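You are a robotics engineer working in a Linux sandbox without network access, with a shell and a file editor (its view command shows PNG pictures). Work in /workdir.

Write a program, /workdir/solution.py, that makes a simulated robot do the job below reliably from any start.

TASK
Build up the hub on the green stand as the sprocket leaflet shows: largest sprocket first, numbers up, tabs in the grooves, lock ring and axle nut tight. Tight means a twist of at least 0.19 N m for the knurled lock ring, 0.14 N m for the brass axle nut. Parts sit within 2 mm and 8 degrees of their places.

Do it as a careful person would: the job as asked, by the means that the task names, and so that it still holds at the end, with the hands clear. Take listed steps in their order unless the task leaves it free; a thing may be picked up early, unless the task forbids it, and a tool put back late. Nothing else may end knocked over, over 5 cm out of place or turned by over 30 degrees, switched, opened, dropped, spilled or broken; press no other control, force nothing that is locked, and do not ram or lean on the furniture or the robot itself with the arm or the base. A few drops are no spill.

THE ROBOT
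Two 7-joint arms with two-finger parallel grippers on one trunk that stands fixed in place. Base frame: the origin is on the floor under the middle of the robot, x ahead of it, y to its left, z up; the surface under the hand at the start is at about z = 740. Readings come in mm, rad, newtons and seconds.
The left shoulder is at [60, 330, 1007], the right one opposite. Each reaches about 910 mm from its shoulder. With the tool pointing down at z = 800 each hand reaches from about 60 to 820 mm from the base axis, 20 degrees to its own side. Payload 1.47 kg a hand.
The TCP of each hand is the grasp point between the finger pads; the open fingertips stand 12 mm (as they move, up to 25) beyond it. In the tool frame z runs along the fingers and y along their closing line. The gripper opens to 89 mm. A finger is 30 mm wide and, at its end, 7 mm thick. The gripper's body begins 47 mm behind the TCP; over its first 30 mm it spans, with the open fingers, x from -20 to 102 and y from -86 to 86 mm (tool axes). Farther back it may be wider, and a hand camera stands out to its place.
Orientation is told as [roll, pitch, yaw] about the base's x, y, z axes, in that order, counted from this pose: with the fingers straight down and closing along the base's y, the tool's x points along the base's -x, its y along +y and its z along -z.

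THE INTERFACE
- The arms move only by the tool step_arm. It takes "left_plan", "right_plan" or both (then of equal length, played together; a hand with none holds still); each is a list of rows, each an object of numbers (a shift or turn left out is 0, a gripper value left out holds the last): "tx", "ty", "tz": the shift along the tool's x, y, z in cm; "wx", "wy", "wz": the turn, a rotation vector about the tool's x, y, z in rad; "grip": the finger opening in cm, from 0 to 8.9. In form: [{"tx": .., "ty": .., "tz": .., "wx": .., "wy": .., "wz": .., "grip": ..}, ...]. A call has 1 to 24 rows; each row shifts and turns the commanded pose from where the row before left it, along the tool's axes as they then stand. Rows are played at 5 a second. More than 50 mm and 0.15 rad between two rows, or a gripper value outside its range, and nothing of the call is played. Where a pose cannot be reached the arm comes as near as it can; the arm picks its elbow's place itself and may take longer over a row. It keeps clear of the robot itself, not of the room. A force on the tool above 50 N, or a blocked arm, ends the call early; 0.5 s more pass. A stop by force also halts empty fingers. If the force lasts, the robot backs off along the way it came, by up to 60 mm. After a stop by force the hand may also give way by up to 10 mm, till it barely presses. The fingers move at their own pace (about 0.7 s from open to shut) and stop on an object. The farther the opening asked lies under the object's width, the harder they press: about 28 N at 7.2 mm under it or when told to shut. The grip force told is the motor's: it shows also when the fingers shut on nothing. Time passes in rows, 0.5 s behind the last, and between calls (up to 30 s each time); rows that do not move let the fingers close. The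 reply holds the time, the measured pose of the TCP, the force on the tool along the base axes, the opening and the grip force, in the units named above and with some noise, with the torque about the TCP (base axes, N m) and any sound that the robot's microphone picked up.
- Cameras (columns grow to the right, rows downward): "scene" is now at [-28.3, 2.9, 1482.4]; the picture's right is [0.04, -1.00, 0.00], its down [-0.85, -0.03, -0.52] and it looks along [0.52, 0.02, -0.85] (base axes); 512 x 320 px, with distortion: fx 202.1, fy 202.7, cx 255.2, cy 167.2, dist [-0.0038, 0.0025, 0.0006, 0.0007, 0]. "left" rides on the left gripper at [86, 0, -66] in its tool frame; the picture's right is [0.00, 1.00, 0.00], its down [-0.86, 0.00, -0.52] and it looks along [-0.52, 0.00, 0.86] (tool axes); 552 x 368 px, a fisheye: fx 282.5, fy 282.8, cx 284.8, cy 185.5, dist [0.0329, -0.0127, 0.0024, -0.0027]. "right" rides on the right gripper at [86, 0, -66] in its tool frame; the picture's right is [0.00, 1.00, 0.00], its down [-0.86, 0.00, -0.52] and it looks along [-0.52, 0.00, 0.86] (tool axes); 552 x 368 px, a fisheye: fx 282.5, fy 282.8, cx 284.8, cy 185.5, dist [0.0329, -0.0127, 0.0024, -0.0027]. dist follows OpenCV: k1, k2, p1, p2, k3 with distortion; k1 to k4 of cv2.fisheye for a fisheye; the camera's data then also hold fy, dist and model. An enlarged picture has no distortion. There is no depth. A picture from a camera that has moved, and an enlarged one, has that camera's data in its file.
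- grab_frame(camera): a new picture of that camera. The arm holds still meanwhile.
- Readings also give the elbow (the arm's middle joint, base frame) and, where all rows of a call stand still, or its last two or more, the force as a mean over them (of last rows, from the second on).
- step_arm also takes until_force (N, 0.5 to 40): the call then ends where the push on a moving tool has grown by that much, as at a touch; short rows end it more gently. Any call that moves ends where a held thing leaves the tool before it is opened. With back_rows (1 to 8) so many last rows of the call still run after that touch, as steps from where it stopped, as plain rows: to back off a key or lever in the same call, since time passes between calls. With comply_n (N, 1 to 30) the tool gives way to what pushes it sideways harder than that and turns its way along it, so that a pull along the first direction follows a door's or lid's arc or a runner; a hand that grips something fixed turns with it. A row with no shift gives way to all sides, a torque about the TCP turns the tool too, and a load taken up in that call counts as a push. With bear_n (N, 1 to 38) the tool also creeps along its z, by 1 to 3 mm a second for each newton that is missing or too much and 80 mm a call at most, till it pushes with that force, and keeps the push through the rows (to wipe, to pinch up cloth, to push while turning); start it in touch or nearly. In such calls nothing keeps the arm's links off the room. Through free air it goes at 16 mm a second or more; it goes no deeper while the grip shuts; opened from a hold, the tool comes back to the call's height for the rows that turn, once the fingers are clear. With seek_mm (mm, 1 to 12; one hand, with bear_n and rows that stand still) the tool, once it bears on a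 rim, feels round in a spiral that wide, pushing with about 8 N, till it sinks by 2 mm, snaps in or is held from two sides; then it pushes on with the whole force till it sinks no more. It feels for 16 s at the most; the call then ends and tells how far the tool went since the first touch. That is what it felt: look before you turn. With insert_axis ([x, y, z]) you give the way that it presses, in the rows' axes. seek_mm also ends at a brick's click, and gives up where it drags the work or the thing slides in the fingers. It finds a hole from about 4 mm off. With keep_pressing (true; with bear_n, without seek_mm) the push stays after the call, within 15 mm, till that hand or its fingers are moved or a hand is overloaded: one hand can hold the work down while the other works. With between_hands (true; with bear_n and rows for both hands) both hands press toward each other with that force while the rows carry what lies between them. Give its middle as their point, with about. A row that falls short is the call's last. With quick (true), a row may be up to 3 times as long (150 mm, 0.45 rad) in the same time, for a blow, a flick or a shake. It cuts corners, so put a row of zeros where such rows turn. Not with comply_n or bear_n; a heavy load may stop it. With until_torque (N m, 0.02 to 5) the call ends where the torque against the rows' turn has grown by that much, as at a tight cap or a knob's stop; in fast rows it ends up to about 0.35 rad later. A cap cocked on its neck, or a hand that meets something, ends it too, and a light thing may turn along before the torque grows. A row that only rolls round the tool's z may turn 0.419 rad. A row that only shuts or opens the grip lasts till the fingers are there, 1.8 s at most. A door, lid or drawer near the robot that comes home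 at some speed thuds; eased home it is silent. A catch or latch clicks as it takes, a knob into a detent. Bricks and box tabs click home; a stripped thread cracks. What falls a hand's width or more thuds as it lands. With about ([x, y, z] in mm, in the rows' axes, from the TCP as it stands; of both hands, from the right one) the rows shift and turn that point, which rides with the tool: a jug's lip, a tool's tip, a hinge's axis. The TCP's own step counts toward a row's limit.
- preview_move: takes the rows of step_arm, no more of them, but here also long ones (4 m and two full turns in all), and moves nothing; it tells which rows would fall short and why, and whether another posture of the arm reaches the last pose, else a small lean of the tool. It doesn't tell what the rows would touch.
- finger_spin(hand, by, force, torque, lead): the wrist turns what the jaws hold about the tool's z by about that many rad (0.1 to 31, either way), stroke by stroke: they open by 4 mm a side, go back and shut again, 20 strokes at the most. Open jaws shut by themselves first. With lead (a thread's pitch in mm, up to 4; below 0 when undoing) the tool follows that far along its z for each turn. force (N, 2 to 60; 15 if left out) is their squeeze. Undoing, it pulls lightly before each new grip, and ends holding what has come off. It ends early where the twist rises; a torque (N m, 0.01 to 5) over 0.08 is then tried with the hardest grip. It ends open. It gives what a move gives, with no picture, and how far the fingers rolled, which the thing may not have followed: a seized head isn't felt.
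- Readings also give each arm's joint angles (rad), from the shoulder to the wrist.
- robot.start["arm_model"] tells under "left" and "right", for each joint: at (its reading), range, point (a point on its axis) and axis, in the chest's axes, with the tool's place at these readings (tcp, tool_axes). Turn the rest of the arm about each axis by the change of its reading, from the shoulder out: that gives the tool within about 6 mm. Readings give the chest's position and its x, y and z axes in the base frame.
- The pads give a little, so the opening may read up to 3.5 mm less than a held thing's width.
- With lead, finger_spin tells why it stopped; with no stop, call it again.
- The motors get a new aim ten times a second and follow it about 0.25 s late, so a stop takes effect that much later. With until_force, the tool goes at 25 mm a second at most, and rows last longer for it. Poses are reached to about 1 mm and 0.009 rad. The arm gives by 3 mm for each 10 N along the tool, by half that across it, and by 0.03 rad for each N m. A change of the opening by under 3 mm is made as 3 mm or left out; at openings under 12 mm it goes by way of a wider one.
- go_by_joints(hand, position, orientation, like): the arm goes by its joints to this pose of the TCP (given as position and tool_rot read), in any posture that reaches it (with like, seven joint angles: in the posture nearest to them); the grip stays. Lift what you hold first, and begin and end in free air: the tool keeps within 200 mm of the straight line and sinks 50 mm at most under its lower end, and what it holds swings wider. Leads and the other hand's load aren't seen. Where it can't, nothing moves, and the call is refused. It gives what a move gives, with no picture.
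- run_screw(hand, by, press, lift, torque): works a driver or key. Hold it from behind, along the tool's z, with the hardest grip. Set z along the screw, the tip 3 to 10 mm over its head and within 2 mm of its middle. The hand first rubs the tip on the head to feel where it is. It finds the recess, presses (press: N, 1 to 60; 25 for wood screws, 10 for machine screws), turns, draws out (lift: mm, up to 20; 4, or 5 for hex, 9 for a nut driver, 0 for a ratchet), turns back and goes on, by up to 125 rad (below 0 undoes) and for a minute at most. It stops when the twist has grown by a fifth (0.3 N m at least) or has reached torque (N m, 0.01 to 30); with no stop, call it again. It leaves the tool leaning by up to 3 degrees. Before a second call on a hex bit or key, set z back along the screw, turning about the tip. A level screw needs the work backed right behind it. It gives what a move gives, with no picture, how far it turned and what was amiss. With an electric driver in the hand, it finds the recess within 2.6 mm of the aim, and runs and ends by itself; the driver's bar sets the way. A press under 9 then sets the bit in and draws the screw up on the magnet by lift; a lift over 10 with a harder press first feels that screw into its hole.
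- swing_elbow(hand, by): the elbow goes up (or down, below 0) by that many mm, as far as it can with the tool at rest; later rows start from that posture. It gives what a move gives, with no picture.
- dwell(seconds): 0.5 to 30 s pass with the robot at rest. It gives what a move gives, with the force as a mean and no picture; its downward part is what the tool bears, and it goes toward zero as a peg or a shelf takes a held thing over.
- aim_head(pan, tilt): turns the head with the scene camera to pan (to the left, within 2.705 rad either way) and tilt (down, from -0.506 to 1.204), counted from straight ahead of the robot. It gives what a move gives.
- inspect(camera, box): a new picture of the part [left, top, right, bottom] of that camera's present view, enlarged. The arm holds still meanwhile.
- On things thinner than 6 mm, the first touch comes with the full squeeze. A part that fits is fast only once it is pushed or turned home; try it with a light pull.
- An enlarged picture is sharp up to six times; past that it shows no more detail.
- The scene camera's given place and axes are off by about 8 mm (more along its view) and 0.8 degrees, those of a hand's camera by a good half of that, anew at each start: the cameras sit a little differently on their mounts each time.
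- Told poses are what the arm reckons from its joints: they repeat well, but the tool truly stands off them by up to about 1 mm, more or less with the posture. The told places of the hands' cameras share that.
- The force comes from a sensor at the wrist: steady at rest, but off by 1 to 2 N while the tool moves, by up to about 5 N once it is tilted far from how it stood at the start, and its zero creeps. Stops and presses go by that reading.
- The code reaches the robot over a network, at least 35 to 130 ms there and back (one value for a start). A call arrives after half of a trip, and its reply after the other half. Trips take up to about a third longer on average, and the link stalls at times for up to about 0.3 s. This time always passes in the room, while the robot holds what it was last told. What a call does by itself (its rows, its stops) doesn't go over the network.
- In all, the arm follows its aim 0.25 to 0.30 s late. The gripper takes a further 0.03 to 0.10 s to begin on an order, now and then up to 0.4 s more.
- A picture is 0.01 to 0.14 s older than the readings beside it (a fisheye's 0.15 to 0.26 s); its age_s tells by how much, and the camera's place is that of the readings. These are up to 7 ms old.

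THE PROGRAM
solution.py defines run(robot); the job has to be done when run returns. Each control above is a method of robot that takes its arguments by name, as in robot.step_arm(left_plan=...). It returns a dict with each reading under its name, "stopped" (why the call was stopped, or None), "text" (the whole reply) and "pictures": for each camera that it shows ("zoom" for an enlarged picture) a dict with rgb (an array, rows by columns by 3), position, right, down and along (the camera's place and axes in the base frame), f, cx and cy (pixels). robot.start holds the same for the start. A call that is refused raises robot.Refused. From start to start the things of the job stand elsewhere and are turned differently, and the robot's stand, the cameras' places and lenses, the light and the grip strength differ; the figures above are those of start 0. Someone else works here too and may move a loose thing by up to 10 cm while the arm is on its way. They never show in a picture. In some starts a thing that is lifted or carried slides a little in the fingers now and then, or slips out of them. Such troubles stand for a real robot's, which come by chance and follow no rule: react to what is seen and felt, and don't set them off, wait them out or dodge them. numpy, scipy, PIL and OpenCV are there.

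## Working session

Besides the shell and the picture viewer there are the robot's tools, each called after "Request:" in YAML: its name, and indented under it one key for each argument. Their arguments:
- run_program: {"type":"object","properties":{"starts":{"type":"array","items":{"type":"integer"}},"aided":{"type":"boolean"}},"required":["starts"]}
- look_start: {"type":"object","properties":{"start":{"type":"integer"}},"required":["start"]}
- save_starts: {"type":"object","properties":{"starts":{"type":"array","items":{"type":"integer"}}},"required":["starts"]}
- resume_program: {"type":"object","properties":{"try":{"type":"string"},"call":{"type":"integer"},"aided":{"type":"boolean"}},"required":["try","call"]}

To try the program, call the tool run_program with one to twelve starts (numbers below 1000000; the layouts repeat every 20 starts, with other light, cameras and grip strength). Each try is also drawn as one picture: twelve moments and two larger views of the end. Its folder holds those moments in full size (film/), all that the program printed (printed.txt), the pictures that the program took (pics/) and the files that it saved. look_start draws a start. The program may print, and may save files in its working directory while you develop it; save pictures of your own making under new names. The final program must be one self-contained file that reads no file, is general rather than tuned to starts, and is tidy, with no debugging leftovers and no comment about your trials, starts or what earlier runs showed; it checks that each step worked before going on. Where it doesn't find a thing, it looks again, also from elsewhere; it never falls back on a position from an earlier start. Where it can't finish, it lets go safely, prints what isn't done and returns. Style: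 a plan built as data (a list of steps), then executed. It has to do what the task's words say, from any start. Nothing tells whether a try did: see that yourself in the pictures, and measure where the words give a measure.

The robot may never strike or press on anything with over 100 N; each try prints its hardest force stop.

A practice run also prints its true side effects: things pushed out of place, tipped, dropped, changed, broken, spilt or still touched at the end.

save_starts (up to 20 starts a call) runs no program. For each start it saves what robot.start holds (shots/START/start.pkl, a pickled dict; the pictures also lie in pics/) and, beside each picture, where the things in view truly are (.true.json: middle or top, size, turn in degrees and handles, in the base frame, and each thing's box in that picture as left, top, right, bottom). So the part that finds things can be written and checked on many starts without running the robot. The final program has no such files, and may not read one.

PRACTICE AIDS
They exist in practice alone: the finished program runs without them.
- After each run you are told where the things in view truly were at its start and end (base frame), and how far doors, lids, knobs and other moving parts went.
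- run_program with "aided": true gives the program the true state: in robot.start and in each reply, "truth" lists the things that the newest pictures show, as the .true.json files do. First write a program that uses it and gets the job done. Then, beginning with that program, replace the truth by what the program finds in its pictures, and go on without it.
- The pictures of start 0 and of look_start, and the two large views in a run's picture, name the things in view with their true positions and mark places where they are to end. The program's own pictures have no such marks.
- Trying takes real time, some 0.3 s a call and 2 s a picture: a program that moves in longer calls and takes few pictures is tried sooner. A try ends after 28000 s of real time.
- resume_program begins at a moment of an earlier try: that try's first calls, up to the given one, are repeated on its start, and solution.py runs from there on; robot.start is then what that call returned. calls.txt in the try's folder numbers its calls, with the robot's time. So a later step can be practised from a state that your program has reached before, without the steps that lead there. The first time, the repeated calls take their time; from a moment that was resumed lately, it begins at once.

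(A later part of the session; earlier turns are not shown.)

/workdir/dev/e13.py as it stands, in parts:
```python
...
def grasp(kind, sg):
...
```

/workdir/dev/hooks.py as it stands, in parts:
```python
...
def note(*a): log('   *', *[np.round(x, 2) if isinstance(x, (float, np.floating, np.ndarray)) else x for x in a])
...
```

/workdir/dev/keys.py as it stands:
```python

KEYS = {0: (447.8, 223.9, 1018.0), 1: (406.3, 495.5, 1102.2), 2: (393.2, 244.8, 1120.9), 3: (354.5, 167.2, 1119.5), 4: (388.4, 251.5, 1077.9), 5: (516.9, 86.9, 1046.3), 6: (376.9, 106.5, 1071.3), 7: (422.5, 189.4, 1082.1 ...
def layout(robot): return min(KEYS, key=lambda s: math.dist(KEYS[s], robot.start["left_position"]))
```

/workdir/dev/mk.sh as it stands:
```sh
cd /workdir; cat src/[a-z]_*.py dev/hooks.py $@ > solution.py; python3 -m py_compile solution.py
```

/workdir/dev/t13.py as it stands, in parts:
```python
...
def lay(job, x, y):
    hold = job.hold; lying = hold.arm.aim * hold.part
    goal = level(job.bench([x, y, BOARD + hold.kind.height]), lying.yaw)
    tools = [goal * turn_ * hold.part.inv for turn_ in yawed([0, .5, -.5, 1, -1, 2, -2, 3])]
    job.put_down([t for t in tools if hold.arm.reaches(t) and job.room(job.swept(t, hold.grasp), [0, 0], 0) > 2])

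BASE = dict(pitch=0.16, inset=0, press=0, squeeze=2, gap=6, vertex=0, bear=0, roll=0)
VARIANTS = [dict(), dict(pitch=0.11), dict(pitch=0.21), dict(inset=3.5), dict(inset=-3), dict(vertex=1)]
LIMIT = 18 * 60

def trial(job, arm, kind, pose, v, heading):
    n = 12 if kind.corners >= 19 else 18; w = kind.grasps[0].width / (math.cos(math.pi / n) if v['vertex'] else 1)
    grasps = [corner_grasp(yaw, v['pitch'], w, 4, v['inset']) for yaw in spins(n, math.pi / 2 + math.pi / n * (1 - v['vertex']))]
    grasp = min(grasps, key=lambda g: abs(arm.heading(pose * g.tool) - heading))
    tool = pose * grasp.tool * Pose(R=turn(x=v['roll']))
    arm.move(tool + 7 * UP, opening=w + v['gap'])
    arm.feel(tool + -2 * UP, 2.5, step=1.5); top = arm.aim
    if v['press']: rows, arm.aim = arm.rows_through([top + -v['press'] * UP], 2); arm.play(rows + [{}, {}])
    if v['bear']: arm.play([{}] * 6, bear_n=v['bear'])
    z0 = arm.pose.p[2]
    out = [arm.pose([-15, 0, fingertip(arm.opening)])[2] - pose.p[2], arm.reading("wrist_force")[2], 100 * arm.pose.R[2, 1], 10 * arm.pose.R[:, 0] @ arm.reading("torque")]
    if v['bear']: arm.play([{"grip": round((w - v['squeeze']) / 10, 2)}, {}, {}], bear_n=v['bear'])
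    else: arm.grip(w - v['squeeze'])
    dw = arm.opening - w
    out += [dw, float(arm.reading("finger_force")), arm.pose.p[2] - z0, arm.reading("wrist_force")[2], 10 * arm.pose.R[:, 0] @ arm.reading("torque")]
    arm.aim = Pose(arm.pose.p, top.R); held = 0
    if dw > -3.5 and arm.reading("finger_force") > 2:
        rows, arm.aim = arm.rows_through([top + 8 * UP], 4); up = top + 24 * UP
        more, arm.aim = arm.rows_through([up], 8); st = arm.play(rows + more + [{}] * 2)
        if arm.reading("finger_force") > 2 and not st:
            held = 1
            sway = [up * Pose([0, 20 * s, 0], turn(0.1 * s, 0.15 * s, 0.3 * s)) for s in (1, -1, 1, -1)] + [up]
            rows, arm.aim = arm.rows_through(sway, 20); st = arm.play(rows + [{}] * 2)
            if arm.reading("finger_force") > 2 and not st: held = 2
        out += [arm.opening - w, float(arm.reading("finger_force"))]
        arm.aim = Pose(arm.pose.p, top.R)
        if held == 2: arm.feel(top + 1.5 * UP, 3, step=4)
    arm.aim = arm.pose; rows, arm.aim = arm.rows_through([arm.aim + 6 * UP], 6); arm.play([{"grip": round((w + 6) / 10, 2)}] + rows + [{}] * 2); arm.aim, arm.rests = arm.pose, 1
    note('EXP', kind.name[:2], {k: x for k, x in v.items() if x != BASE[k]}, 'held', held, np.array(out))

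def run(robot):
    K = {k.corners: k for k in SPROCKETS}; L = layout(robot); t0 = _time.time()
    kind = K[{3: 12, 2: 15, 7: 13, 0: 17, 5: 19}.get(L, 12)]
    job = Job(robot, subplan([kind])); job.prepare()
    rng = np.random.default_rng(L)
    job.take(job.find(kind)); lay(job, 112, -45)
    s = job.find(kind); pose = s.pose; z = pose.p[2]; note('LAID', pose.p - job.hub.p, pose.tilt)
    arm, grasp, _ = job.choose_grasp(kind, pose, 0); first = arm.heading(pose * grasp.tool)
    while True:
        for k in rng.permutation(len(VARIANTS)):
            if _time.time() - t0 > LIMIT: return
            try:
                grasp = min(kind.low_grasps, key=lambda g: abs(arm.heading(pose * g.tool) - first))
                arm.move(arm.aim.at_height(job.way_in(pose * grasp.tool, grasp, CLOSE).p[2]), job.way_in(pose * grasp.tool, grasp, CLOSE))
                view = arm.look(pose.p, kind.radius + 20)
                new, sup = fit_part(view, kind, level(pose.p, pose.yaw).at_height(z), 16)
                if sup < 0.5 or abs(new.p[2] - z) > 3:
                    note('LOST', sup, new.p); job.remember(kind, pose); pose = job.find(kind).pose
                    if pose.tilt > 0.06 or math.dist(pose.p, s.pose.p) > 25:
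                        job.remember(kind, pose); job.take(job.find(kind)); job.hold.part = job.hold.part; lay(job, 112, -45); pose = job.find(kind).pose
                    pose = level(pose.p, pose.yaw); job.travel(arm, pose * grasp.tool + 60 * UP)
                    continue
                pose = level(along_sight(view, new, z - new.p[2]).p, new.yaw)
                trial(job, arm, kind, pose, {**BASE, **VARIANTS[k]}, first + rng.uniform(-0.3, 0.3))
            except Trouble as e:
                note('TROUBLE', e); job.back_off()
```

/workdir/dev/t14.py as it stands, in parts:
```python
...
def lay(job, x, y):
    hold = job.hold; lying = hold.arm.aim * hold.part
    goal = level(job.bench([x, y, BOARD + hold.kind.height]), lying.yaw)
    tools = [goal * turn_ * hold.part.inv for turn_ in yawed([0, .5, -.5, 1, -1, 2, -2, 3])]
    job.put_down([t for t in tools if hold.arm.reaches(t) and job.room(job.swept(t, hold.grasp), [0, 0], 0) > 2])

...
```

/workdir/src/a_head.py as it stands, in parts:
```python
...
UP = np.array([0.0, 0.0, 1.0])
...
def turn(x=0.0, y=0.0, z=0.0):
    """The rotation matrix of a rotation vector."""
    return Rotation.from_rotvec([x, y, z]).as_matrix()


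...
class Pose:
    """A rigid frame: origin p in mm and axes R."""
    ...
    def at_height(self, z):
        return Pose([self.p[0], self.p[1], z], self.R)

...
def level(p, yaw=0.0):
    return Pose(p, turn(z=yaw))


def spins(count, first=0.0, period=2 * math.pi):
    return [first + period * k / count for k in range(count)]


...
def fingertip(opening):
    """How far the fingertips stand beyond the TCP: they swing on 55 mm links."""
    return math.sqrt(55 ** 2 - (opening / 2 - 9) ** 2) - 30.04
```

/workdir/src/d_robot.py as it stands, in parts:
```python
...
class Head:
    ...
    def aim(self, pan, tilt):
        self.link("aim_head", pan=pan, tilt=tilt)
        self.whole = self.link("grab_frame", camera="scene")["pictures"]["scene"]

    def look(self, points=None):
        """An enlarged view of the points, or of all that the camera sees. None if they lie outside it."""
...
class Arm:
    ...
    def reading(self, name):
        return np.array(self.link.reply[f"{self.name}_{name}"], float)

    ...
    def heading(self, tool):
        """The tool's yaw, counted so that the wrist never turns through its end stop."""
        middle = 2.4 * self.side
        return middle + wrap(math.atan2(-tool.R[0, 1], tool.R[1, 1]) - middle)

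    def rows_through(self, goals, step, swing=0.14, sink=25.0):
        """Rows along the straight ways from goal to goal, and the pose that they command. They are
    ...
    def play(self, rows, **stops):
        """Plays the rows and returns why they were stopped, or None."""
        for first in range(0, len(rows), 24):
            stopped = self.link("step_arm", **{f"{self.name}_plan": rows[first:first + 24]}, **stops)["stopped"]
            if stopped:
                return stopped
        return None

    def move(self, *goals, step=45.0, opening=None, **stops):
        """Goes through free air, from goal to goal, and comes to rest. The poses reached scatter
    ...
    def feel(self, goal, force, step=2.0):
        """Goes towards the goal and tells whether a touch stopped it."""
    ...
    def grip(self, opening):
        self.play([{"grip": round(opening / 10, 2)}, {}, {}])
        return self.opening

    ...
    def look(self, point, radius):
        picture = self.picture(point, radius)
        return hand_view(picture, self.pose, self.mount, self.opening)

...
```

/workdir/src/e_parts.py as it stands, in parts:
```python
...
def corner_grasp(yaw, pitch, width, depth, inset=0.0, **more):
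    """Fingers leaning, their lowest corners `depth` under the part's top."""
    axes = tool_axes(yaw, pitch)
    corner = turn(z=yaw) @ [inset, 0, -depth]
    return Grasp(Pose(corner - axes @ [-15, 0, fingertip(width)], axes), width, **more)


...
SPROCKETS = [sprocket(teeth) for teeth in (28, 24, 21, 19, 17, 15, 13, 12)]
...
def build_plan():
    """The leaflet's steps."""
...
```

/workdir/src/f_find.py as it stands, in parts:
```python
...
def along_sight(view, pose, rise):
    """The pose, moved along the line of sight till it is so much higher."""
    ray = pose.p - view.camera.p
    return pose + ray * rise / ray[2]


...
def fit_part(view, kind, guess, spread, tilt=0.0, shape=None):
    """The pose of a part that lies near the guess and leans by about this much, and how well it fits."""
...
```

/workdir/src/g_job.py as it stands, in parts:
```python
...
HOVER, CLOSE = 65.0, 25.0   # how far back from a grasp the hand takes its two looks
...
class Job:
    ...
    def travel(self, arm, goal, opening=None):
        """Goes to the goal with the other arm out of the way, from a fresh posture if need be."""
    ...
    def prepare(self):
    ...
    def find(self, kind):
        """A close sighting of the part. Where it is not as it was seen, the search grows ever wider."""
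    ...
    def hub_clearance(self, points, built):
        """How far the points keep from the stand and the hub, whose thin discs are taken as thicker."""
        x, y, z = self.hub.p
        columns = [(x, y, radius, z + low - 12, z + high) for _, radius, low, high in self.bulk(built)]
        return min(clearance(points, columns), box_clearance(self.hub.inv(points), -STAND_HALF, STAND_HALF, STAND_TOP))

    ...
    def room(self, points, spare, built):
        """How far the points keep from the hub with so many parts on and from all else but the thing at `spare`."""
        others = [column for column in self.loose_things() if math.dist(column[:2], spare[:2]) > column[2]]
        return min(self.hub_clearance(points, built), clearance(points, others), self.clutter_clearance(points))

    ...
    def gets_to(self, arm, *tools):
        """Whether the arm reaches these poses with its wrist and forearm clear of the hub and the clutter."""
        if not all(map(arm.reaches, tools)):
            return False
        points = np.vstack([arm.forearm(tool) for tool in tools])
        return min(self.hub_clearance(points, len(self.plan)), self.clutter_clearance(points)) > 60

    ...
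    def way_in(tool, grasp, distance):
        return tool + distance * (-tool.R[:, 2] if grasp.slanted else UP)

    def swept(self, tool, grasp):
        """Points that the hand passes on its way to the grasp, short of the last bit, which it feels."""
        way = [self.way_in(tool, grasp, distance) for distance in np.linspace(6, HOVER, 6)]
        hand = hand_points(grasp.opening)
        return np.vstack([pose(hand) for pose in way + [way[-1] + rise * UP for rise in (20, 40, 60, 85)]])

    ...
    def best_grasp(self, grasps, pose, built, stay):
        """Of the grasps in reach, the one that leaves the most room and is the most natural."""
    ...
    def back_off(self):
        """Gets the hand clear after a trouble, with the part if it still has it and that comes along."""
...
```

View /tmp/a.png

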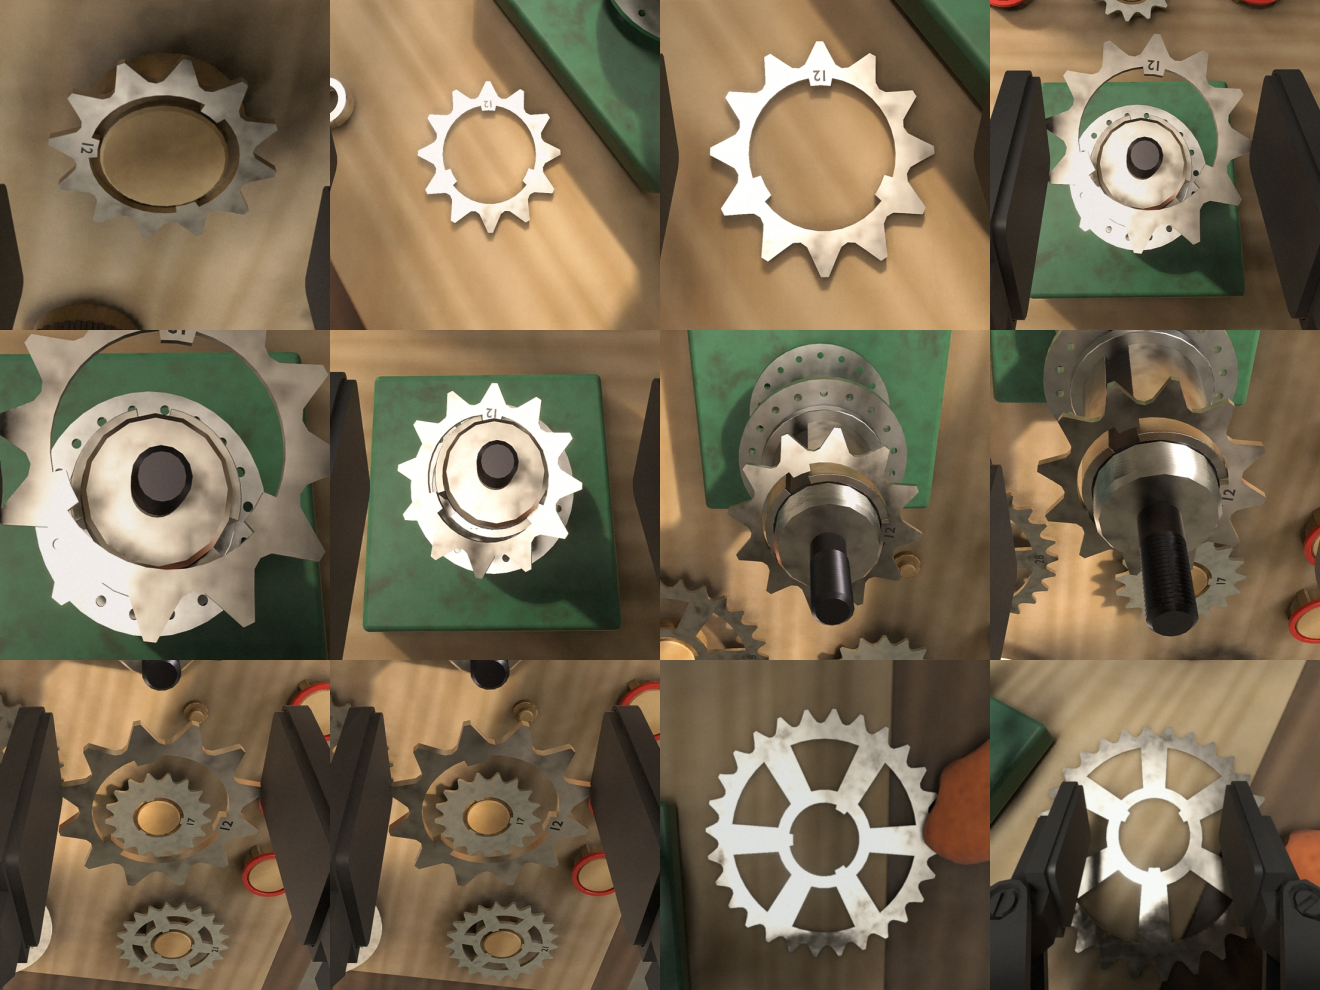

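```bash
cd /workdir; python3 - <<'E'
s=open('dev/t13.py').read()
a=s.index("BASE = dict"); b=s.index("LIMIT =")
s=s[:a]+'''BASE = dict(pitch=0.95, inset=2.8, press=0, squeeze=8, gap=6, vertex=0, bear=0, roll=0)
VARIANTS = [dict(squeeze=0), dict(squeeze=1.2), dict(squeeze=2.5), dict(pitch=1.07, squeeze=1.2), dict(pitch=1.07, squeeze=3), dict(inset=-1, squeeze=2.5)]
'''+s[b:]
s=s.replace("LIMIT = 18 * 60","LIMIT = 12 * 60")
s=s.replace("    arm.move(tool + 7 * UP,","    if job.hub_clearance(job.swept(tool, grasp), 0) < 2 or not job.gets_to(arm, tool): return note('SKIP')\n    arm.move(tool + 7 * UP,")
s=s.replace("""and arm.reading("finger_force") > 2""","""and arm.reading("finger_force") > 1""").replace("""if arm.reading("finger_force") > 2""","""if arm.reading("finger_force") > 1""")
s=s.replace("up * Pose([0, 20 * s, 0], turn(0.1 * s, 0.15 * s, 0.3 * s)) for s in (1, -1, 1, -1)] + [up]","up * Pose([0, 6 * s, 0], turn(0.03 * s, 0.05 * s, 0.05 * s)) for s in (1, -1) * 5] + [up]").replace("arm.rows_through(sway, 20)","arm.rows_through(sway, 4)")
s=s.replace("lay(job, 112, -45)","lay(job, 100, 20)")
s=s.replace("grasp = min(kind.low_grasps,","grasp = min(kind.flat_grasps,")
s=s.replace("first + rng.uniform(-0.3, 0.3)","first")
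s=s.replace("arm.move(arm.aim.at_height(job.way_in(pose * grasp.tool, grasp, CLOSE).p[2]), job.way_in(pose * grasp.tool, grasp, CLOSE))","if job.hub_clearance(job.swept(pose * grasp.tool, grasp), 0) < 2: return note('TOO NEAR')\n                job.travel(arm, job.way_in(pose * grasp.tool, grasp, CLOSE))")
s=s.replace("; job.travel(arm, pose * grasp.tool + 60 * UP)","")
s=s.replace("note('TROUBLE', e); job.back_off()","note('TROUBLE', e); return job.back_off()")
open('dev/t17.py','w').write(s)
E
sh dev/mk.sh dev/keys.py dev/t17.py; sed -n '/^def run/,$p' dev/t17.py
```

```text
def run(robot):
    K = {k.corners: k for k in SPROCKETS}; L = layout(robot); t0 = _time.time()
    kind = K[{3: 12, 2: 15, 7: 13, 0: 17, 5: 19}.get(L, 12)]
    job = Job(robot, subplan([kind])); job.prepare()
    rng = np.random.default_rng(L)
    job.take(job.find(kind)); lay(job, 100, 20)
    s = job.find(kind); pose = s.pose; z = pose.p[2]; note('LAID', pose.p - job.hub.p, pose.tilt)
    arm, grasp, _ = job.choose_grasp(kind, pose, 0); first = arm.heading(pose * grasp.tool)
    while True:
        for k in rng.permutation(len(VARIANTS)):
            if _time.time() - t0 > LIMIT: return
            try:
                grasp = min(kind.flat_grasps, key=lambda g: abs(arm.heading(pose * g.tool) - first))
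                if job.hub_clearance(job.swept(pose * grasp.tool, grasp), 0) < 2: return note('TOO NEAR')
                job.travel(arm, job.way_in(pose * grasp.tool, grasp, CLOSE))
                view = arm.look(pose.p, kind.radius + 20)
                new, sup = fit_part(view, kind, level(pose.p, pose.yaw).at_height(z), 16)
                if sup < 0.5 or abs(new.p[2] - z) > 3:
                    note('LOST', sup, new.p); job.remember(kind, pose); pose = job.find(kind).pose
                    if pose.tilt > 0.06 or math.dist(pose.p, s.pose.p) > 25:
                        job.remember(kind, pose); job.take(job.find(kind)); job.hold.part = job.hold.part; lay(job, 100, 20); pose = job.find(kind).pose
                    pose = level(pose.p, pose.yaw)
                    continue
                pose = level(along_sight(view, new, z - new.p[2]).p, new.yaw)
                trial(job, arm, kind, pose, {**BASE, **VARIANTS[k]}, first)
            except Trouble as e:
                note('TROUBLE', e); return job.back_off()
```

Request:
run_program:
  starts: [0,2]
  aided: true

```text
start 0: the program ran to its end; ended at 108 s after 78 calls; force stops 0; side effects: none; picture: runs/052_start0/film.png
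truly, at the start (base frame, mm): spoke guard middle [518.0, 270.0, 762.0], turned -90.0 degrees; twenty-eight-tooth sprocket middle [522.0, 120.0, 762.0], turned -90.0 degrees; spacer ring middle [302.0, 181.0, 760.0], turned -90.0 degrees; twenty-four-tooth sprocket middle [525.0, -340.0, 762.0], turned -90.0 degrees; spacer ring middle [308.0, 111.0, 760.0], turned -90.0 degrees; twenty-one-tooth sprocket middle [360.0, 265.0, 762.0], turned -90.0 degrees; spacer ring middle [308.0, 41.0, 760.0], turned -90.0 degrees; nineteen-tooth sprocket middle [535.0, -210.0, 762.0], turned -90.0 degrees; spacer ring middle [308.0, -123.0, 760.0], turned -90.0 degrees; seventeen-tooth sprocket middle [395.0, 139.0, 762.0], turned -90.0 degrees; spacer ring middle [315.0, -191.0, 760.0], turned -90.0 degrees; fifteen-tooth sprocket middle [435.0, -191.0, 762.0], turned -90.0 degrees; spacer ring middle [318.0, -259.0, 760.0], turned -90.0 degrees; thirteen-tooth sprocket middle [312.0, -41.0, 762.0], turned -90.0 degrees; spacer ring middle [330.0, -327.0, 760.0], turned -90.0 degrees; twelve-tooth sprocket middle [418.0, -286.0, 762.0], turned -90.0 degrees
truly, at the end (base frame, mm): spoke guard middle [518.0, 270.0, 762.0], turned -90.0 degrees; twenty-eight-tooth sprocket middle [522.0, 120.0, 762.0], turned -90.0 degrees; spacer ring middle [302.0, 181.0, 760.0], turned -90.0 degrees; twenty-four-tooth sprocket middle [525.0, -340.0, 762.0], turned -90.0 degrees; spacer ring middle [308.0, 111.0, 760.0], turned -90.0 degrees; twenty-one-tooth sprocket middle [360.0, 265.0, 762.0], turned -90.0 degrees; spacer ring middle [308.0, 41.0, 760.0], turned -90.0 degrees; nineteen-tooth sprocket middle [535.0, -210.0, 762.0], turned -90.0 degrees; spacer ring middle [308.0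, -123.0, 760.0], turned -90.0 degrees; seventeen-tooth sprocket middle [534.0, -21.0, 750.0], turned 27.0 degrees; spacer ring middle [315.0, -191.0, 760.0], turned -90.0 degrees; fifteen-tooth sprocket middle [435.0, -191.0, 762.0], turned -90.0 degrees; spacer ring middle [318.0, -259.0, 760.0], turned -90.0 degrees; thirteen-tooth sprocket middle [312.0, -41.0, 762.0], turned -90.0 degrees; spacer ring middle [330.0, -327.0, 760.0], turned -90.0 degrees; twelve-tooth sprocket middle [418.0, -286.0, 762.0], turned -90.0 degrees

start 2: the program ran to its end; ended at 120 s after 88 calls; force stops 0; side effects: none; picture: runs/052_start2/film.png
truly, at the start (base frame, mm): spoke guard middle [518.0, 320.0, 762.0], turned -90.0 degrees; twenty-eight-tooth sprocket middle [522.0, 170.0, 762.0], turned -90.0 degrees; spacer ring middle [302.0, 231.0, 760.0], turned -90.0 degrees; twenty-four-tooth sprocket middle [525.0, -290.0, 762.0], turned -90.0 degrees; spacer ring middle [308.0, 161.0, 760.0], turned -90.0 degrees; twenty-one-tooth sprocket middle [360.0, 315.0, 762.0], turned -90.0 degrees; spacer ring middle [308.0, 91.0, 760.0], turned -90.0 degrees; nineteen-tooth sprocket middle [535.0, -160.0, 762.0], turned -90.0 degrees; spacer ring middle [308.0, -73.0, 760.0], turned -90.0 degrees; seventeen-tooth sprocket middle [395.0, 189.0, 762.0], turned -90.0 degrees; spacer ring middle [315.0, -141.0, 760.0], turned -90.0 degrees; fifteen-tooth sprocket middle [435.0, -141.0, 762.0], turned -90.0 degrees; spacer ring middle [318.0, -209.0, 760.0], turned -90.0 degrees; thirteen-tooth sprocket middle [312.0, 9.0, 762.0], turned -90.0 degrees; spacer ring middle [330.0, -277.0, 760.0], turned -90.0 degrees; twelve-tooth sprocket middle [418.0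, -236.0, 762.0], turned -90.0 degrees
truly, at the end (base frame, mm): spoke guard middle [518.0, 320.0, 762.0], turned -90.0 degrees; twenty-eight-tooth sprocket middle [522.0, 170.0, 762.0], turned -90.0 degrees; spacer ring middle [302.0, 231.0, 760.0], turned -90.0 degrees; twenty-four-tooth sprocket middle [525.0, -290.0, 762.0], turned -90.0 degrees; spacer ring middle [308.0, 161.0, 760.0], turned -90.0 degrees; twenty-one-tooth sprocket middle [360.0, 315.0, 762.0], turned -90.0 degrees; spacer ring middle [308.0, 91.0, 760.0], turned -90.0 degrees; nineteen-tooth sprocket middle [535.0, -160.0, 762.0], turned -90.0 degrees; spacer ring middle [308.0, -73.0, 760.0], turned -90.0 degrees; seventeen-tooth sprocket middle [395.0, 189.0, 762.0], turned -90.0 degrees; spacer ring middle [315.0, -141.0, 760.0], turned -90.0 degrees; fifteen-tooth sprocket middle [528.0, 21.0, 750.0], turned -46.0 degrees; spacer ring middle [318.0, -209.0, 760.0], turned -90.0 degrees; thirteen-tooth sprocket middle [312.0, 9.0, 762.0], turned -90.0 degrees; spacer ring middle [330.0, -277.0, 760.0], turned -90.0 degrees; twelve-tooth sprocket middle [418.0, -236.0, 762.0], turned -90.0 degrees
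```

```bash
cd /workdir; for s in 0 2; do grep "LAID\|LOST\|TROUBLE\|SKIP\|TOO" runs/052_start$s/log.txt | cut -c1-150 | head -8; grep EXP runs/052_start$s/log.txt | cut -c9-150 | sort -s -t'}' -k1,1 | head -40; done
```

```text
   * LAID [  99.49   19.35 -123.35] 0.0
   * SKIP
   * SKIP
   * TOO NEAR
 17 {'squeeze': 2.5} held 0 [-2.33  0.9  -0.12  0.29 -1.8   2.8   1.6   3.8   0.41 -2.9   0.  ]
   * LAID [  98.01   19.28 -123.29] 0.0
   * SKIP
   * SKIP
   * TOO NEAR
 15 {'inset': -1, 'squeeze': 2.5} held 0 [-1.56  0.5  -0.06 -0.04 -2.69  0.2   1.2   0.7  -0.35]
 15 {'squeeze': 2.5} held 0 [-1.64  0.   -0.12 -0.53 -1.69  2.    1.1   2.2  -0.95 -2.89  0.  ]
```

```bash
cd /workdir; python3 - <<'E'
s=open('dev/t17.py').read()
a=s.index("VARIANTS ="); b=s.index("LIMIT =")
s=s[:a]+'''VARIANTS = [dict(squeeze=-0.4), dict(squeeze=0.4), dict(squeeze=1.2), dict(pitch=1.07, squeeze=0.4), dict(pitch=1.07, squeeze=8), dict(pitch=0.6, inset=2, squeeze=0.4), dict(inset=6, squeeze=8)]
'''+s[b:]
s=s.replace("lay(job, 100, 20)","lay(job, -27, 252)").replace("LIMIT = 12 * 60","LIMIT = 11 * 60").replace("job.room(job.swept(t, hold.grasp), [0, 0], 0) > 2","job.room(job.swept(t, hold.grasp), [0, 0], 0) > -1")
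s=s.replace("[0, .5, -.5, 1, -1, 2, -2, 3]","[0, .3, -.3, .6, -.6, 1, -1, 1.3, -1.3, 1.6, -1.6, 2, -2, 2.5, -2.5, 3]")
open('dev/t17.py','w').write(s)
E
sh dev/mk.sh dev/keys.py dev/t17.py
```

```text
(no output)
```

Request:
run_program:
  starts: [0,7]
  aided: true

```text
start 0: the program ran to its end; ended at 124 s after 89 calls; force stops 0; side effects: none; picture: runs/053_start0/film.png
truly, at the start (base frame, mm): spoke guard middle [518.0, 270.0, 762.0], turned -90.0 degrees; twenty-eight-tooth sprocket middle [522.0, 120.0, 762.0], turned -90.0 degrees; spacer ring middle [302.0, 181.0, 760.0], turned -90.0 degrees; twenty-four-tooth sprocket middle [525.0, -340.0, 762.0], turned -90.0 degrees; spacer ring middle [308.0, 111.0, 760.0], turned -90.0 degrees; twenty-one-tooth sprocket middle [360.0, 265.0, 762.0], turned -90.0 degrees; spacer ring middle [308.0, 41.0, 760.0], turned -90.0 degrees; nineteen-tooth sprocket middle [535.0, -210.0, 762.0], turned -90.0 degrees; spacer ring middle [308.0, -123.0, 760.0], turned -90.0 degrees; seventeen-tooth sprocket middle [395.0, 139.0, 762.0], turned -90.0 degrees; spacer ring middle [315.0, -191.0, 760.0], turned -90.0 degrees; fifteen-tooth sprocket middle [435.0, -191.0, 762.0], turned -90.0 degrees; spacer ring middle [318.0, -259.0, 760.0], turned -90.0 degrees; thirteen-tooth sprocket middle [312.0, -41.0, 762.0], turned -90.0 degrees; spacer ring middle [330.0, -327.0, 760.0], turned -90.0 degrees; twelve-tooth sprocket middle [418.0, -286.0, 762.0], turned -90.0 degrees
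truly, at the end (base frame, mm): spoke guard middle [518.0, 270.0, 762.0], turned -90.0 degrees; twenty-eight-tooth sprocket middle [522.0, 120.0, 762.0], turned -90.0 degrees; spacer ring middle [302.0, 181.0, 760.0], turned -90.0 degrees; twenty-four-tooth sprocket middle [525.0, -340.0, 762.0], turned -90.0 degrees; spacer ring middle [308.0, 111.0, 760.0], turned -90.0 degrees; twenty-one-tooth sprocket middle [363.0, 264.0, 763.0], turned -97.0 degrees; spacer ring middle [308.0, 41.0, 760.0], turned -90.0 degrees; nineteen-tooth sprocket middle [535.0, -210.0, 762.0], turned -90.0 degrees; spacer ring middle [308.0, -123.0, 760.0], turned -90.0 degrees; seventeen-tooth sprocket middle [410.0, 210.0, 757.0], turned -75.0 degrees; spacer ring middle [315.0, -191.0, 760.0], turned -90.0 degrees; fifteen-tooth sprocket middle [435.0, -191.0, 762.0], turned -90.0 degrees; spacer ring middle [318.0, -259.0, 760.0], turned -90.0 degrees; thirteen-tooth sprocket middle [312.0, -41.0, 762.0], turned -90.0 degrees; spacer ring middle [330.0, -327.0, 760.0], turned -90.0 degrees; twelve-tooth sprocket middle [418.0, -286.0, 762.0], turned -90.0 degrees

start 7: the program ran to its end; ended at 136 s after 91 calls; force stops 0; side effects: none; picture: runs/053_start7/film.png
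truly, at the start (base frame, mm): spoke guard middle [518.0, 320.0, 762.0], turned -90.0 degrees; twenty-eight-tooth sprocket middle [522.0, 170.0, 762.0], turned -90.0 degrees; spacer ring middle [302.0, 231.0, 760.0], turned -90.0 degrees; twenty-four-tooth sprocket middle [525.0, -290.0, 762.0], turned -90.0 degrees; spacer ring middle [308.0, 161.0, 760.0], turned -90.0 degrees; twenty-one-tooth sprocket middle [360.0, 315.0, 762.0], turned -90.0 degrees; spacer ring middle [308.0, 91.0, 760.0], turned -90.0 degrees; nineteen-tooth sprocket middle [535.0, -160.0, 762.0], turned -90.0 degrees; spacer ring middle [308.0, -73.0, 760.0], turned -90.0 degrees; seventeen-tooth sprocket middle [395.0, 189.0, 762.0], turned -90.0 degrees; spacer ring middle [315.0, -141.0, 760.0], turned -90.0 degrees; fifteen-tooth sprocket middle [435.0, -141.0, 762.0], turned -90.0 degrees; spacer ring middle [318.0, -209.0, 760.0], turned -90.0 degrees; thirteen-tooth sprocket middle [312.0, 9.0, 762.0], turned -90.0 degrees; spacer ring middle [330.0, -277.0, 760.0], turned -90.0 degrees; twelve-tooth sprocket middle [418.0, -236.0, 762.0], turned -90.0 degrees
truly, at the end (base frame, mm): spoke guard middle [518.0, 320.0, 762.0], turned -90.0 degrees; twenty-eight-tooth sprocket middle [522.0, 170.0, 762.0], turned -90.0 degrees; spacer ring middle [302.0, 231.0, 760.0], turned -90.0 degrees; twenty-four-tooth sprocket middle [525.0, -290.0, 762.0], turned -90.0 degrees; spacer ring middle [308.0, 161.0, 760.0], turned -90.0 degrees; twenty-one-tooth sprocket middle [360.0, 315.0, 762.0], turned -90.0 degrees; spacer ring middle [308.0, 91.0, 760.0], turned -90.0 degrees; nineteen-tooth sprocket middle [535.0, -160.0, 762.0], turned -90.0 degrees; spacer ring middle [308.0,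 -73.0, 760.0], turned -90.0 degrees; seventeen-tooth sprocket middle [395.0, 189.0, 762.0], turned -90.0 degrees; spacer ring middle [315.0, -141.0, 760.0], turned -90.0 degrees; fifteen-tooth sprocket middle [435.0, -141.0, 762.0], turned -90.0 degrees; spacer ring middle [318.0, -209.0, 760.0], turned -90.0 degrees; thirteen-tooth sprocket middle [409.0, 261.0, 750.0], turned -56.0 degrees; spacer ring middle [330.0, -277.0, 760.0], turned -90.0 degrees; twelve-tooth sprocket middle [418.0, -236.0, 762.0], turned -90.0 degrees
```

```bash
cd /workdir; for s in 0 7; do grep "LAID\|LOST\|TROUBLE\|SKIP\|TOO" runs/053_start$s/log.txt | cut -c1-150 | head -8; grep EXP runs/053_start$s/log.txt | cut -c9-150 | sort -s -t'}' -k1,1 | head -40; done
```

```text
   * LAID [ -27.34  247.63 -116.4 ] 0.17
   * SKIP
   * SKIP
   * TROUBLE the left arm did not get there: it fell short
 17 {'inset': 6} held 0 [ 3.29 -0.1   1.31 -1.07 -7.7   0.   -0.8   0.   -0.93]
 17 {'squeeze': 1.2} held 0 [-2.47  0.1   0.   -1.21 -1.    2.    0.    0.1  -0.9  -1.8   0.  ]
   * LAID [ -27.14  251.71 -122.51] 0.0
   * TROUBLE the left arm did not get there: stopped in row 3 (left hand): the arm was blocked (hand on something outside); the commanded pose is now 
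 13 {'inset': 6} held 0 [ 5.8  -0.4   1.44 -0.69 -8.39  0.1   0.   -0.3  -0.59]
 13 {'pitch': 0.6, 'inset': 2, 'squeeze': 0.4} held 0 [-1.96  0.3  -0.16 -0.42 -0.49  0.6   1.1   2.2  -1.04]
 13 {'squeeze': -0.4} held 0 [ 3.99 -0.5   1.56 -0.32  0.71  0.1   0.   -0.3  -0.72]
```

```bash
cd /workdir; cat > dev/t18.py <<'E'

def subplan(kinds):
    full, plan = build_plan(), []
    for kind in kinds:
        step = [s for s in full if s.kind is kind][0]; full.remove(step)
        plan.append(step)
    return plan + full

def run(robot):
    K = {k.corners: k for k in SPROCKETS}; L = layout(robot); t0 = _time.time()
    kind = K[17]; w = kind.grasps[0].width
    job = Job(robot, subplan([kind])); job.prepare()
    s = job.find(kind); pose = level(s.pose.p, s.pose.yaw)
    arm, grasp, room = job.best_grasp(kind.flat_grasps, pose, 0, 1); first = arm.heading(pose * grasp.tool); note('ROOM', room, first)
    def tool_for(th, width, depth, inset):
        grasps = [corner_grasp(yaw, th, width, depth, inset) for yaw in spins(18, math.pi / 2 + math.pi / 18)]
        return pose * min(grasps, key=lambda g: abs(arm.heading(pose * g.tool) - first)).tool
    for th in ((0.95, 0.16, 0.55) if L == 0 else (1.1, 0.75, 0.35)):
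        job.travel(arm, tool_for(th, w, -22, 0), opening=w + 6)
        view = arm.look(pose.p, kind.radius + 12); new, sup = fit_part(view, kind, pose, 6)
        pose = level(along_sight(view, new, pose.p[2] - new.p[2]).p, new.yaw)
        arm.grip(33); arm.move(tool_for(th, arm.opening, -4, 0)); arm.feel(tool_for(th, arm.opening, 3, 0), 1.2, step=0.4)
        top = arm.pose([-15, 0, fingertip(arm.opening)])[2]; note('TOP', th, top - pose.p[2], sup)
        arm.move(tool_for(th, w, -6, 0)); arm.grip(w + 6)
        for rep in range(2):
          for depth in (2.0, 2.8):
            for squeeze in (0.2, 2, 8):
                arm.move(tool_for(th, w, -22, 0))
                view = arm.look(pose.p, kind.radius + 12); new, sup = fit_part(view, kind, pose, 6)
                if sup < 0.5 or new.tilt > 0.1: return note('LOST', sup)
                pose = level(along_sight(view, new, pose.p[2] - new.p[2]).p, new.yaw)
                goal = tool_for(th, w, depth + pose.p[2] - top, 2 * math.sin(th))
                arm.move(goal + 5 * UP, goal, step=6, until_force=4)
                err = goal.p[2] - arm.pose.p[2]
                if abs(err) > 0.15: rows, arm.aim = arm.rows_through([arm.aim + err * UP], 2); arm.play(rows + [{}, {}])
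                d0 = top - arm.pose([-15, 0, fingertip(w)])[2]; z0 = arm.pose.p[2]; f0 = arm.reading('wrist_force')[2]
                arm.grip(w - squeeze)
                out = [d0, arm.opening - w, float(arm.reading('finger_force')), arm.pose.p[2] - z0, arm.reading('wrist_force')[2] - f0]
                rows, arm.aim = arm.rows_through([arm.aim + 2.5 * UP], 2); st = arm.play(rows + [{}] * 20)
                out += [arm.opening - w, float(arm.reading('finger_force'))]
                note('EXP', th, depth, squeeze, 'OUT' if st else 'in ', np.array(out))
                arm.aim = Pose(arm.pose.p, goal.R); rows, arm.aim = arm.rows_through([arm.aim + 8 * UP], 8)
                arm.grip(w + 6); arm.play(rows)
E
sh dev/mk.sh dev/keys.py dev/t18.py
```

```text
(no output)
```

Request:
run_program:
  starts: [0,7]
  aided: true

```text
start 0: the program ran to its end; ended at 184 s after 125 calls; force stops 0; side effects: none; picture: runs/054_start0/film.png
truly, at the start (base frame, mm): spoke guard middle [518.0, 270.0, 762.0], turned -90.0 degrees; twenty-eight-tooth sprocket middle [522.0, 120.0, 762.0], turned -90.0 degrees; spacer ring middle [302.0, 181.0, 760.0], turned -90.0 degrees; twenty-four-tooth sprocket middle [525.0, -340.0, 762.0], turned -90.0 degrees; spacer ring middle [308.0, 111.0, 760.0], turned -90.0 degrees; twenty-one-tooth sprocket middle [360.0, 265.0, 762.0], turned -90.0 degrees; spacer ring middle [308.0, 41.0, 760.0], turned -90.0 degrees; nineteen-tooth sprocket middle [535.0, -210.0, 762.0], turned -90.0 degrees; spacer ring middle [308.0, -123.0, 760.0], turned -90.0 degrees; seventeen-tooth sprocket middle [395.0, 139.0, 762.0], turned -90.0 degrees; spacer ring middle [315.0, -191.0, 760.0], turned -90.0 degrees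; fifteen-tooth sprocket middle [435.0, -191.0, 762.0], turned -90.0 degrees; spacer ring middle [318.0, -259.0, 760.0], turned -90.0 degrees; thirteen-tooth sprocket middle [312.0, -41.0, 762.0], turned -90.0 degrees; spacer ring middle [330.0, -327.0, 760.0], turned -90.0 degrees; twelve-tooth sprocket middle [418.0, -286.0, 762.0], turned -90.0 degrees
truly, at the end (base frame, mm): spoke guard middle [518.0, 270.0, 762.0], turned -90.0 degrees; twenty-eight-tooth sprocket middle [522.0, 120.0, 762.0], turned -90.0 degrees; spacer ring middle [302.0, 181.0, 760.0], turned -90.0 degrees; twenty-four-tooth sprocket middle [525.0, -340.0, 762.0], turned -90.0 degrees; spacer ring middle [308.0, 111.0, 760.0], turned -90.0 degrees; twenty-one-tooth sprocket middle [360.0, 265.0, 762.0], turned -90.0 degrees; spacer ring middle [308.0, 41.0, 760.0], turned -90.0 degrees; nineteen-tooth sprocket middle [535.0, -210.0, 762.0], turned -90.0 degrees; spacer ring middle [308.0, -123.0, 760.0], turned -90.0 degrees; seventeen-tooth sprocket middle [386.0, 137.0, 762.0], turned -98.0 degrees; spacer ring middle [315.0, -191.0, 760.0], turned -90.0 degrees; fifteen-tooth sprocket middle [435.0, -191.0, 762.0], turned -90.0 degrees; spacer ring middle [318.0, -259.0, 760.0], turned -90.0 degrees; thirteen-tooth sprocket middle [312.0, -41.0, 762.0], turned -90.0 degrees; spacer ring middle [330.0, -327.0, 760.0], turned -90.0 degrees; twelve-tooth sprocket middle [418.0, -286.0, 762.0], turned -90.0 degrees

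start 7: the program ran to its end; ended at 315 s after 200 calls; force stops 0; side effects: none; picture: runs/054_start7/film.png
truly, at the start (base frame, mm): spoke guard middle [518.0, 320.0, 762.0], turned -90.0 degrees; twenty-eight-tooth sprocket middle [522.0, 170.0, 762.0], turned -90.0 degrees; spacer ring middle [302.0, 231.0, 760.0], turned -90.0 degrees; twenty-four-tooth sprocket middle [525.0, -290.0, 762.0], turned -90.0 degrees; spacer ring middle [308.0, 161.0, 760.0], turned -90.0 degrees; twenty-one-tooth sprocket middle [360.0, 315.0, 762.0], turned -90.0 degrees; spacer ring middle [308.0, 91.0, 760.0], turned -90.0 degrees; nineteen-tooth sprocket middle [535.0, -160.0, 762.0], turned -90.0 degrees; spacer ring middle [308.0, -73.0, 760.0], turned -90.0 degrees; seventeen-tooth sprocket middle [395.0, 189.0, 762.0], turned -90.0 degrees; spacer ring middle [315.0, -141.0, 760.0], turned -90.0 degrees; fifteen-tooth sprocket middle [435.0, -141.0, 762.0], turned -90.0 degrees; spacer ring middle [318.0, -209.0, 760.0], turned -90.0 degrees; thirteen-tooth sprocket middle [312.0, 9.0, 762.0], turned -90.0 degrees; spacer ring middle [330.0, -277.0, 760.0], turned -90.0 degrees; twelve-tooth sprocket middle [418.0, -236.0, 762.0], turned -90.0 degrees
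truly, at the end (base frame, mm): spoke guard middle [518.0, 320.0, 762.0], turned -90.0 degrees; twenty-eight-tooth sprocket middle [522.0, 170.0, 762.0], turned -90.0 degrees; spacer ring middle [302.0, 231.0, 760.0], turned -90.0 degrees; twenty-four-tooth sprocket middle [525.0, -290.0, 762.0], turned -90.0 degrees; spacer ring middle [308.0, 161.0, 760.0], turned -90.0 degrees; twenty-one-tooth sprocket middle [360.0, 315.0, 762.0], turned -90.0 degrees; spacer ring middle [308.0, 91.0, 760.0], turned -90.0 degrees; nineteen-tooth sprocket middle [535.0, -160.0, 762.0], turned -90.0 degrees; spacer ring middle [308.0, -73.0, 760.0], turned -90.0 degrees; seventeen-tooth sprocket middle [386.0, 188.0, 762.0], turned -109.0 degrees; spacer ring middle [315.0, -141.0, 760.0], turned -90.0 degrees; fifteen-tooth sprocket middle [435.0, -141.0, 762.0], turned -90.0 degrees; spacer ring middle [318.0, -209.0, 760.0], turned -90.0 degrees; thirteen-tooth sprocket middle [312.0, 9.0, 762.0], turned -90.0 degrees; spacer ring middle [330.0, -277.0, 760.0], turned -90.0 degrees; twelve-tooth sprocket middle [418.0, -236.0, 762.0], turned -90.0 degrees
```

```bash
cd /workdir; for s in 0 7; do grep "ROOM\|LOST\|TROUBLE\|TOP" runs/054_start$s/log.txt | cut -c1-150 | head -8; grep EXP runs/054_start$s/log.txt | cut -c9-150 | sort -s -k1,1n -k2,2n -k3,3n | sed 's/  */ /g'; done
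```

```text
   * ROOM 12 1.4
#50 t=63.1 step l n=18 {'until_force': 1.2} p[397.6, 152.0, 789.5] r[0.0, 0.948, 1.398] F[-0.4, -0.3, 1.4] T[0.06, -0.04, 0.04] w=33.3 gf=0.0 q7=-2.69
   * TOP 0.95 -0.59 0.92
#65 t=84.6 step l n=3  p[395.7, 148.1, 783.4] r[-0.003, 0.953, 1.373] F[0.3, 0.7, 1.7] T[0.14, -0.08, 0.03] w=71.2 gf=0.7 q7=-2.712 STOP 3 (left): the
#89 t=124.3 step l n=3  p[394.5, 148.1, 782.2] r[0.002, 0.951, 1.525] F[0.0, 0.1, 0.4] T[0.02, -0.01, 0.01] w=71.5 gf=2.1 q7=-2.724 STOP 3 (left): the
#113 t=163.6 step l n=3  p[394.9, 147.4, 782.8] r[0.0, 0.951, 1.513] F[-0.4, -0.3, 1.0] T[0.09, 0.01, 0.0] w=70.1 gf=0.2 q7=-2.721 STOP 3 (left): the 
   * LOST 0.3
 0.95 2.0 0.2 in [ 2.7 -0.5 0.4 0. 0. -0.5 0.1]
 0.95 2.0 0.2 in [ 1.4 -0.2 0. 0. -0.1 -0.2 0.1]
 0.95 2.0 2 in [ 2.4 -1.3 0.7 0.2 1.2 -2.1 0.2]
 0.95 2.0 2 in [ 1.6 -2.4 0.2 -1.2 0.4 -2.4 0.1]
 0.95 2.0 8 in [ 2.57 -2.4 16.3 1.4 2.9 -2.4 16. ]
 0.95 2.0 8 in [ 2.07 -7.7 0.2 0. -0.2 -7.7 0.2 ]
 0.95 2.8 0.2 in [ 2.47 0.3 2.6 0. -0.3 0.3 2.1 ]
 0.95 2.8 2 in [ 2.57 -1. 2.1 -0.8 -0.1 -1. 2.7 ]
 0.95 2.8 8 in [ 2.38 -1.8 16.9 0.4 2.5 -2.1 15.6 ]
   * ROOM 12 1.4
#50 t=63.9 step l n=18 {'until_force': 1.2} p[397.3, 205.1, 787.4] r[0.002, 1.098, 1.4] F[-0.2, 0.4, 1.1] T[-0.03, 0.0, 0.03] w=33.1 gf=0.1 q7=-2.855 
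   * TOP 1.1 -0.56 0.9
#64 t=84.8 step l n=3  p[396.7, 200.9, 782.2] r[-0.01, 1.103, 1.382] F[-0.4, 0.3, -0.2] T[-0.04, -0.02, 0.07] w=70.7 gf=1.6 q7=-2.873 STOP 3 (left): t
#86 t=123.7 step l n=3  p[396.2, 199.4, 781.6] r[0.002, 1.1, 1.457] F[-0.5, 0.8, -0.6] T[-0.11, 0.02, 0.05] w=71.4 gf=2.6 q7=-2.862 STOP 3 (left): the
#109 t=162.3 step l n=3  p[398.4, 200.2, 782.4] r[-0.005, 1.098, 1.272] F[0.1, 0.6, -0.8] T[-0.07, 0.03, 0.03] w=70.7 gf=1.5 q7=-2.861 STOP 3 (left): 
#133 t=202.2 step l n=3  p[395.6, 200.0, 781.8] r[0.004, 1.101, 1.56] F[-1.2, 0.7, 0.1] T[-0.03, 0.02, 0.03] w=71.4 gf=0.9 q7=-2.866 STOP 3 (left): th
#149 t=232.3 step l n=18 {'until_force': 1.2} p[394.9, 193.4, 791.4] r[0.0, 0.747, 1.562] F[-0.5, 1.2, 1.0] T[-0.11, -0.01, 0.01] w=33.4 gf=0.1 q7=-2.
 0.75 2.0 0.2 in [2.19 0.5 0.5 0. 0.4 0.1 0.1 ]
 0.75 2.0 2 in [ 2.49 -1.8 2.1 0. -0.5 -2.6 0. ]
 0.75 2.0 8 in [ 1.49 -7.5 1.1 1.7 4.1 -7.5 1.3 ]
 0.75 2.8 0.2 in [2.19 0.8 1.3 0.5 0.4 0.5 0.1 ]
 0.75 2.8 2 in [ 2.69 -0.7 3.8 -0.5 0.6 -0.7 27.3 ]
 0.75 2.8 8 in [ 3.49 -8.3 0. 0.3 -0.2 -8.3 0. ]
 1.1 2.0 0.2 in [ 1.75 0.5 0.1 0. -0.2 0.5 0. ]
 1.1 2.0 0.2 in [2.27 0.5 0.3 0. 0.2 0.1 0.1 ]
 1.1 2.0 2 in [ 2.15 -1.8 1.6 0. 0.1 -1.8 1.3 ]
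 1.1 2.0 2 in [ 2.04 -1.8 1.5 0.1 -0.9 -1.8 1.2 ]
 1.1 2.0 8 in [ 1.9 -3. 15.8 0.8 2.4 -3. 15.3]
 1.1 2.0 8 in [ 2.45 -1.8 16. 0.8 2.7 -2.2 15.1 ]
 1.1 2.8 0.2 in [2.72 0.5 0.3 0.1 0.5 0.5 1. ]
 1.1 2.8 0.2 in [ 2.46 0.1 0.1 0. -0.1 0.1 0.2 ]
 1.1 2.8 2 in [ 2.21 -1.1 2.6 -0.5 -0.3 -1.1 2.6 ]
 1.1 2.8 2 in [ 2.27 -1.1 0.9 -0.3 0.2 -2.2 0.1 ]
 1.1 2.8 8 in [ 2.52 -1.4 22.3 0.3 -0.1 -2.2 15.8 ]
 1.1 2.8 8 in [ 2.82 -1.8 16.8 0.9 3. -2.2 15.4 ]
```

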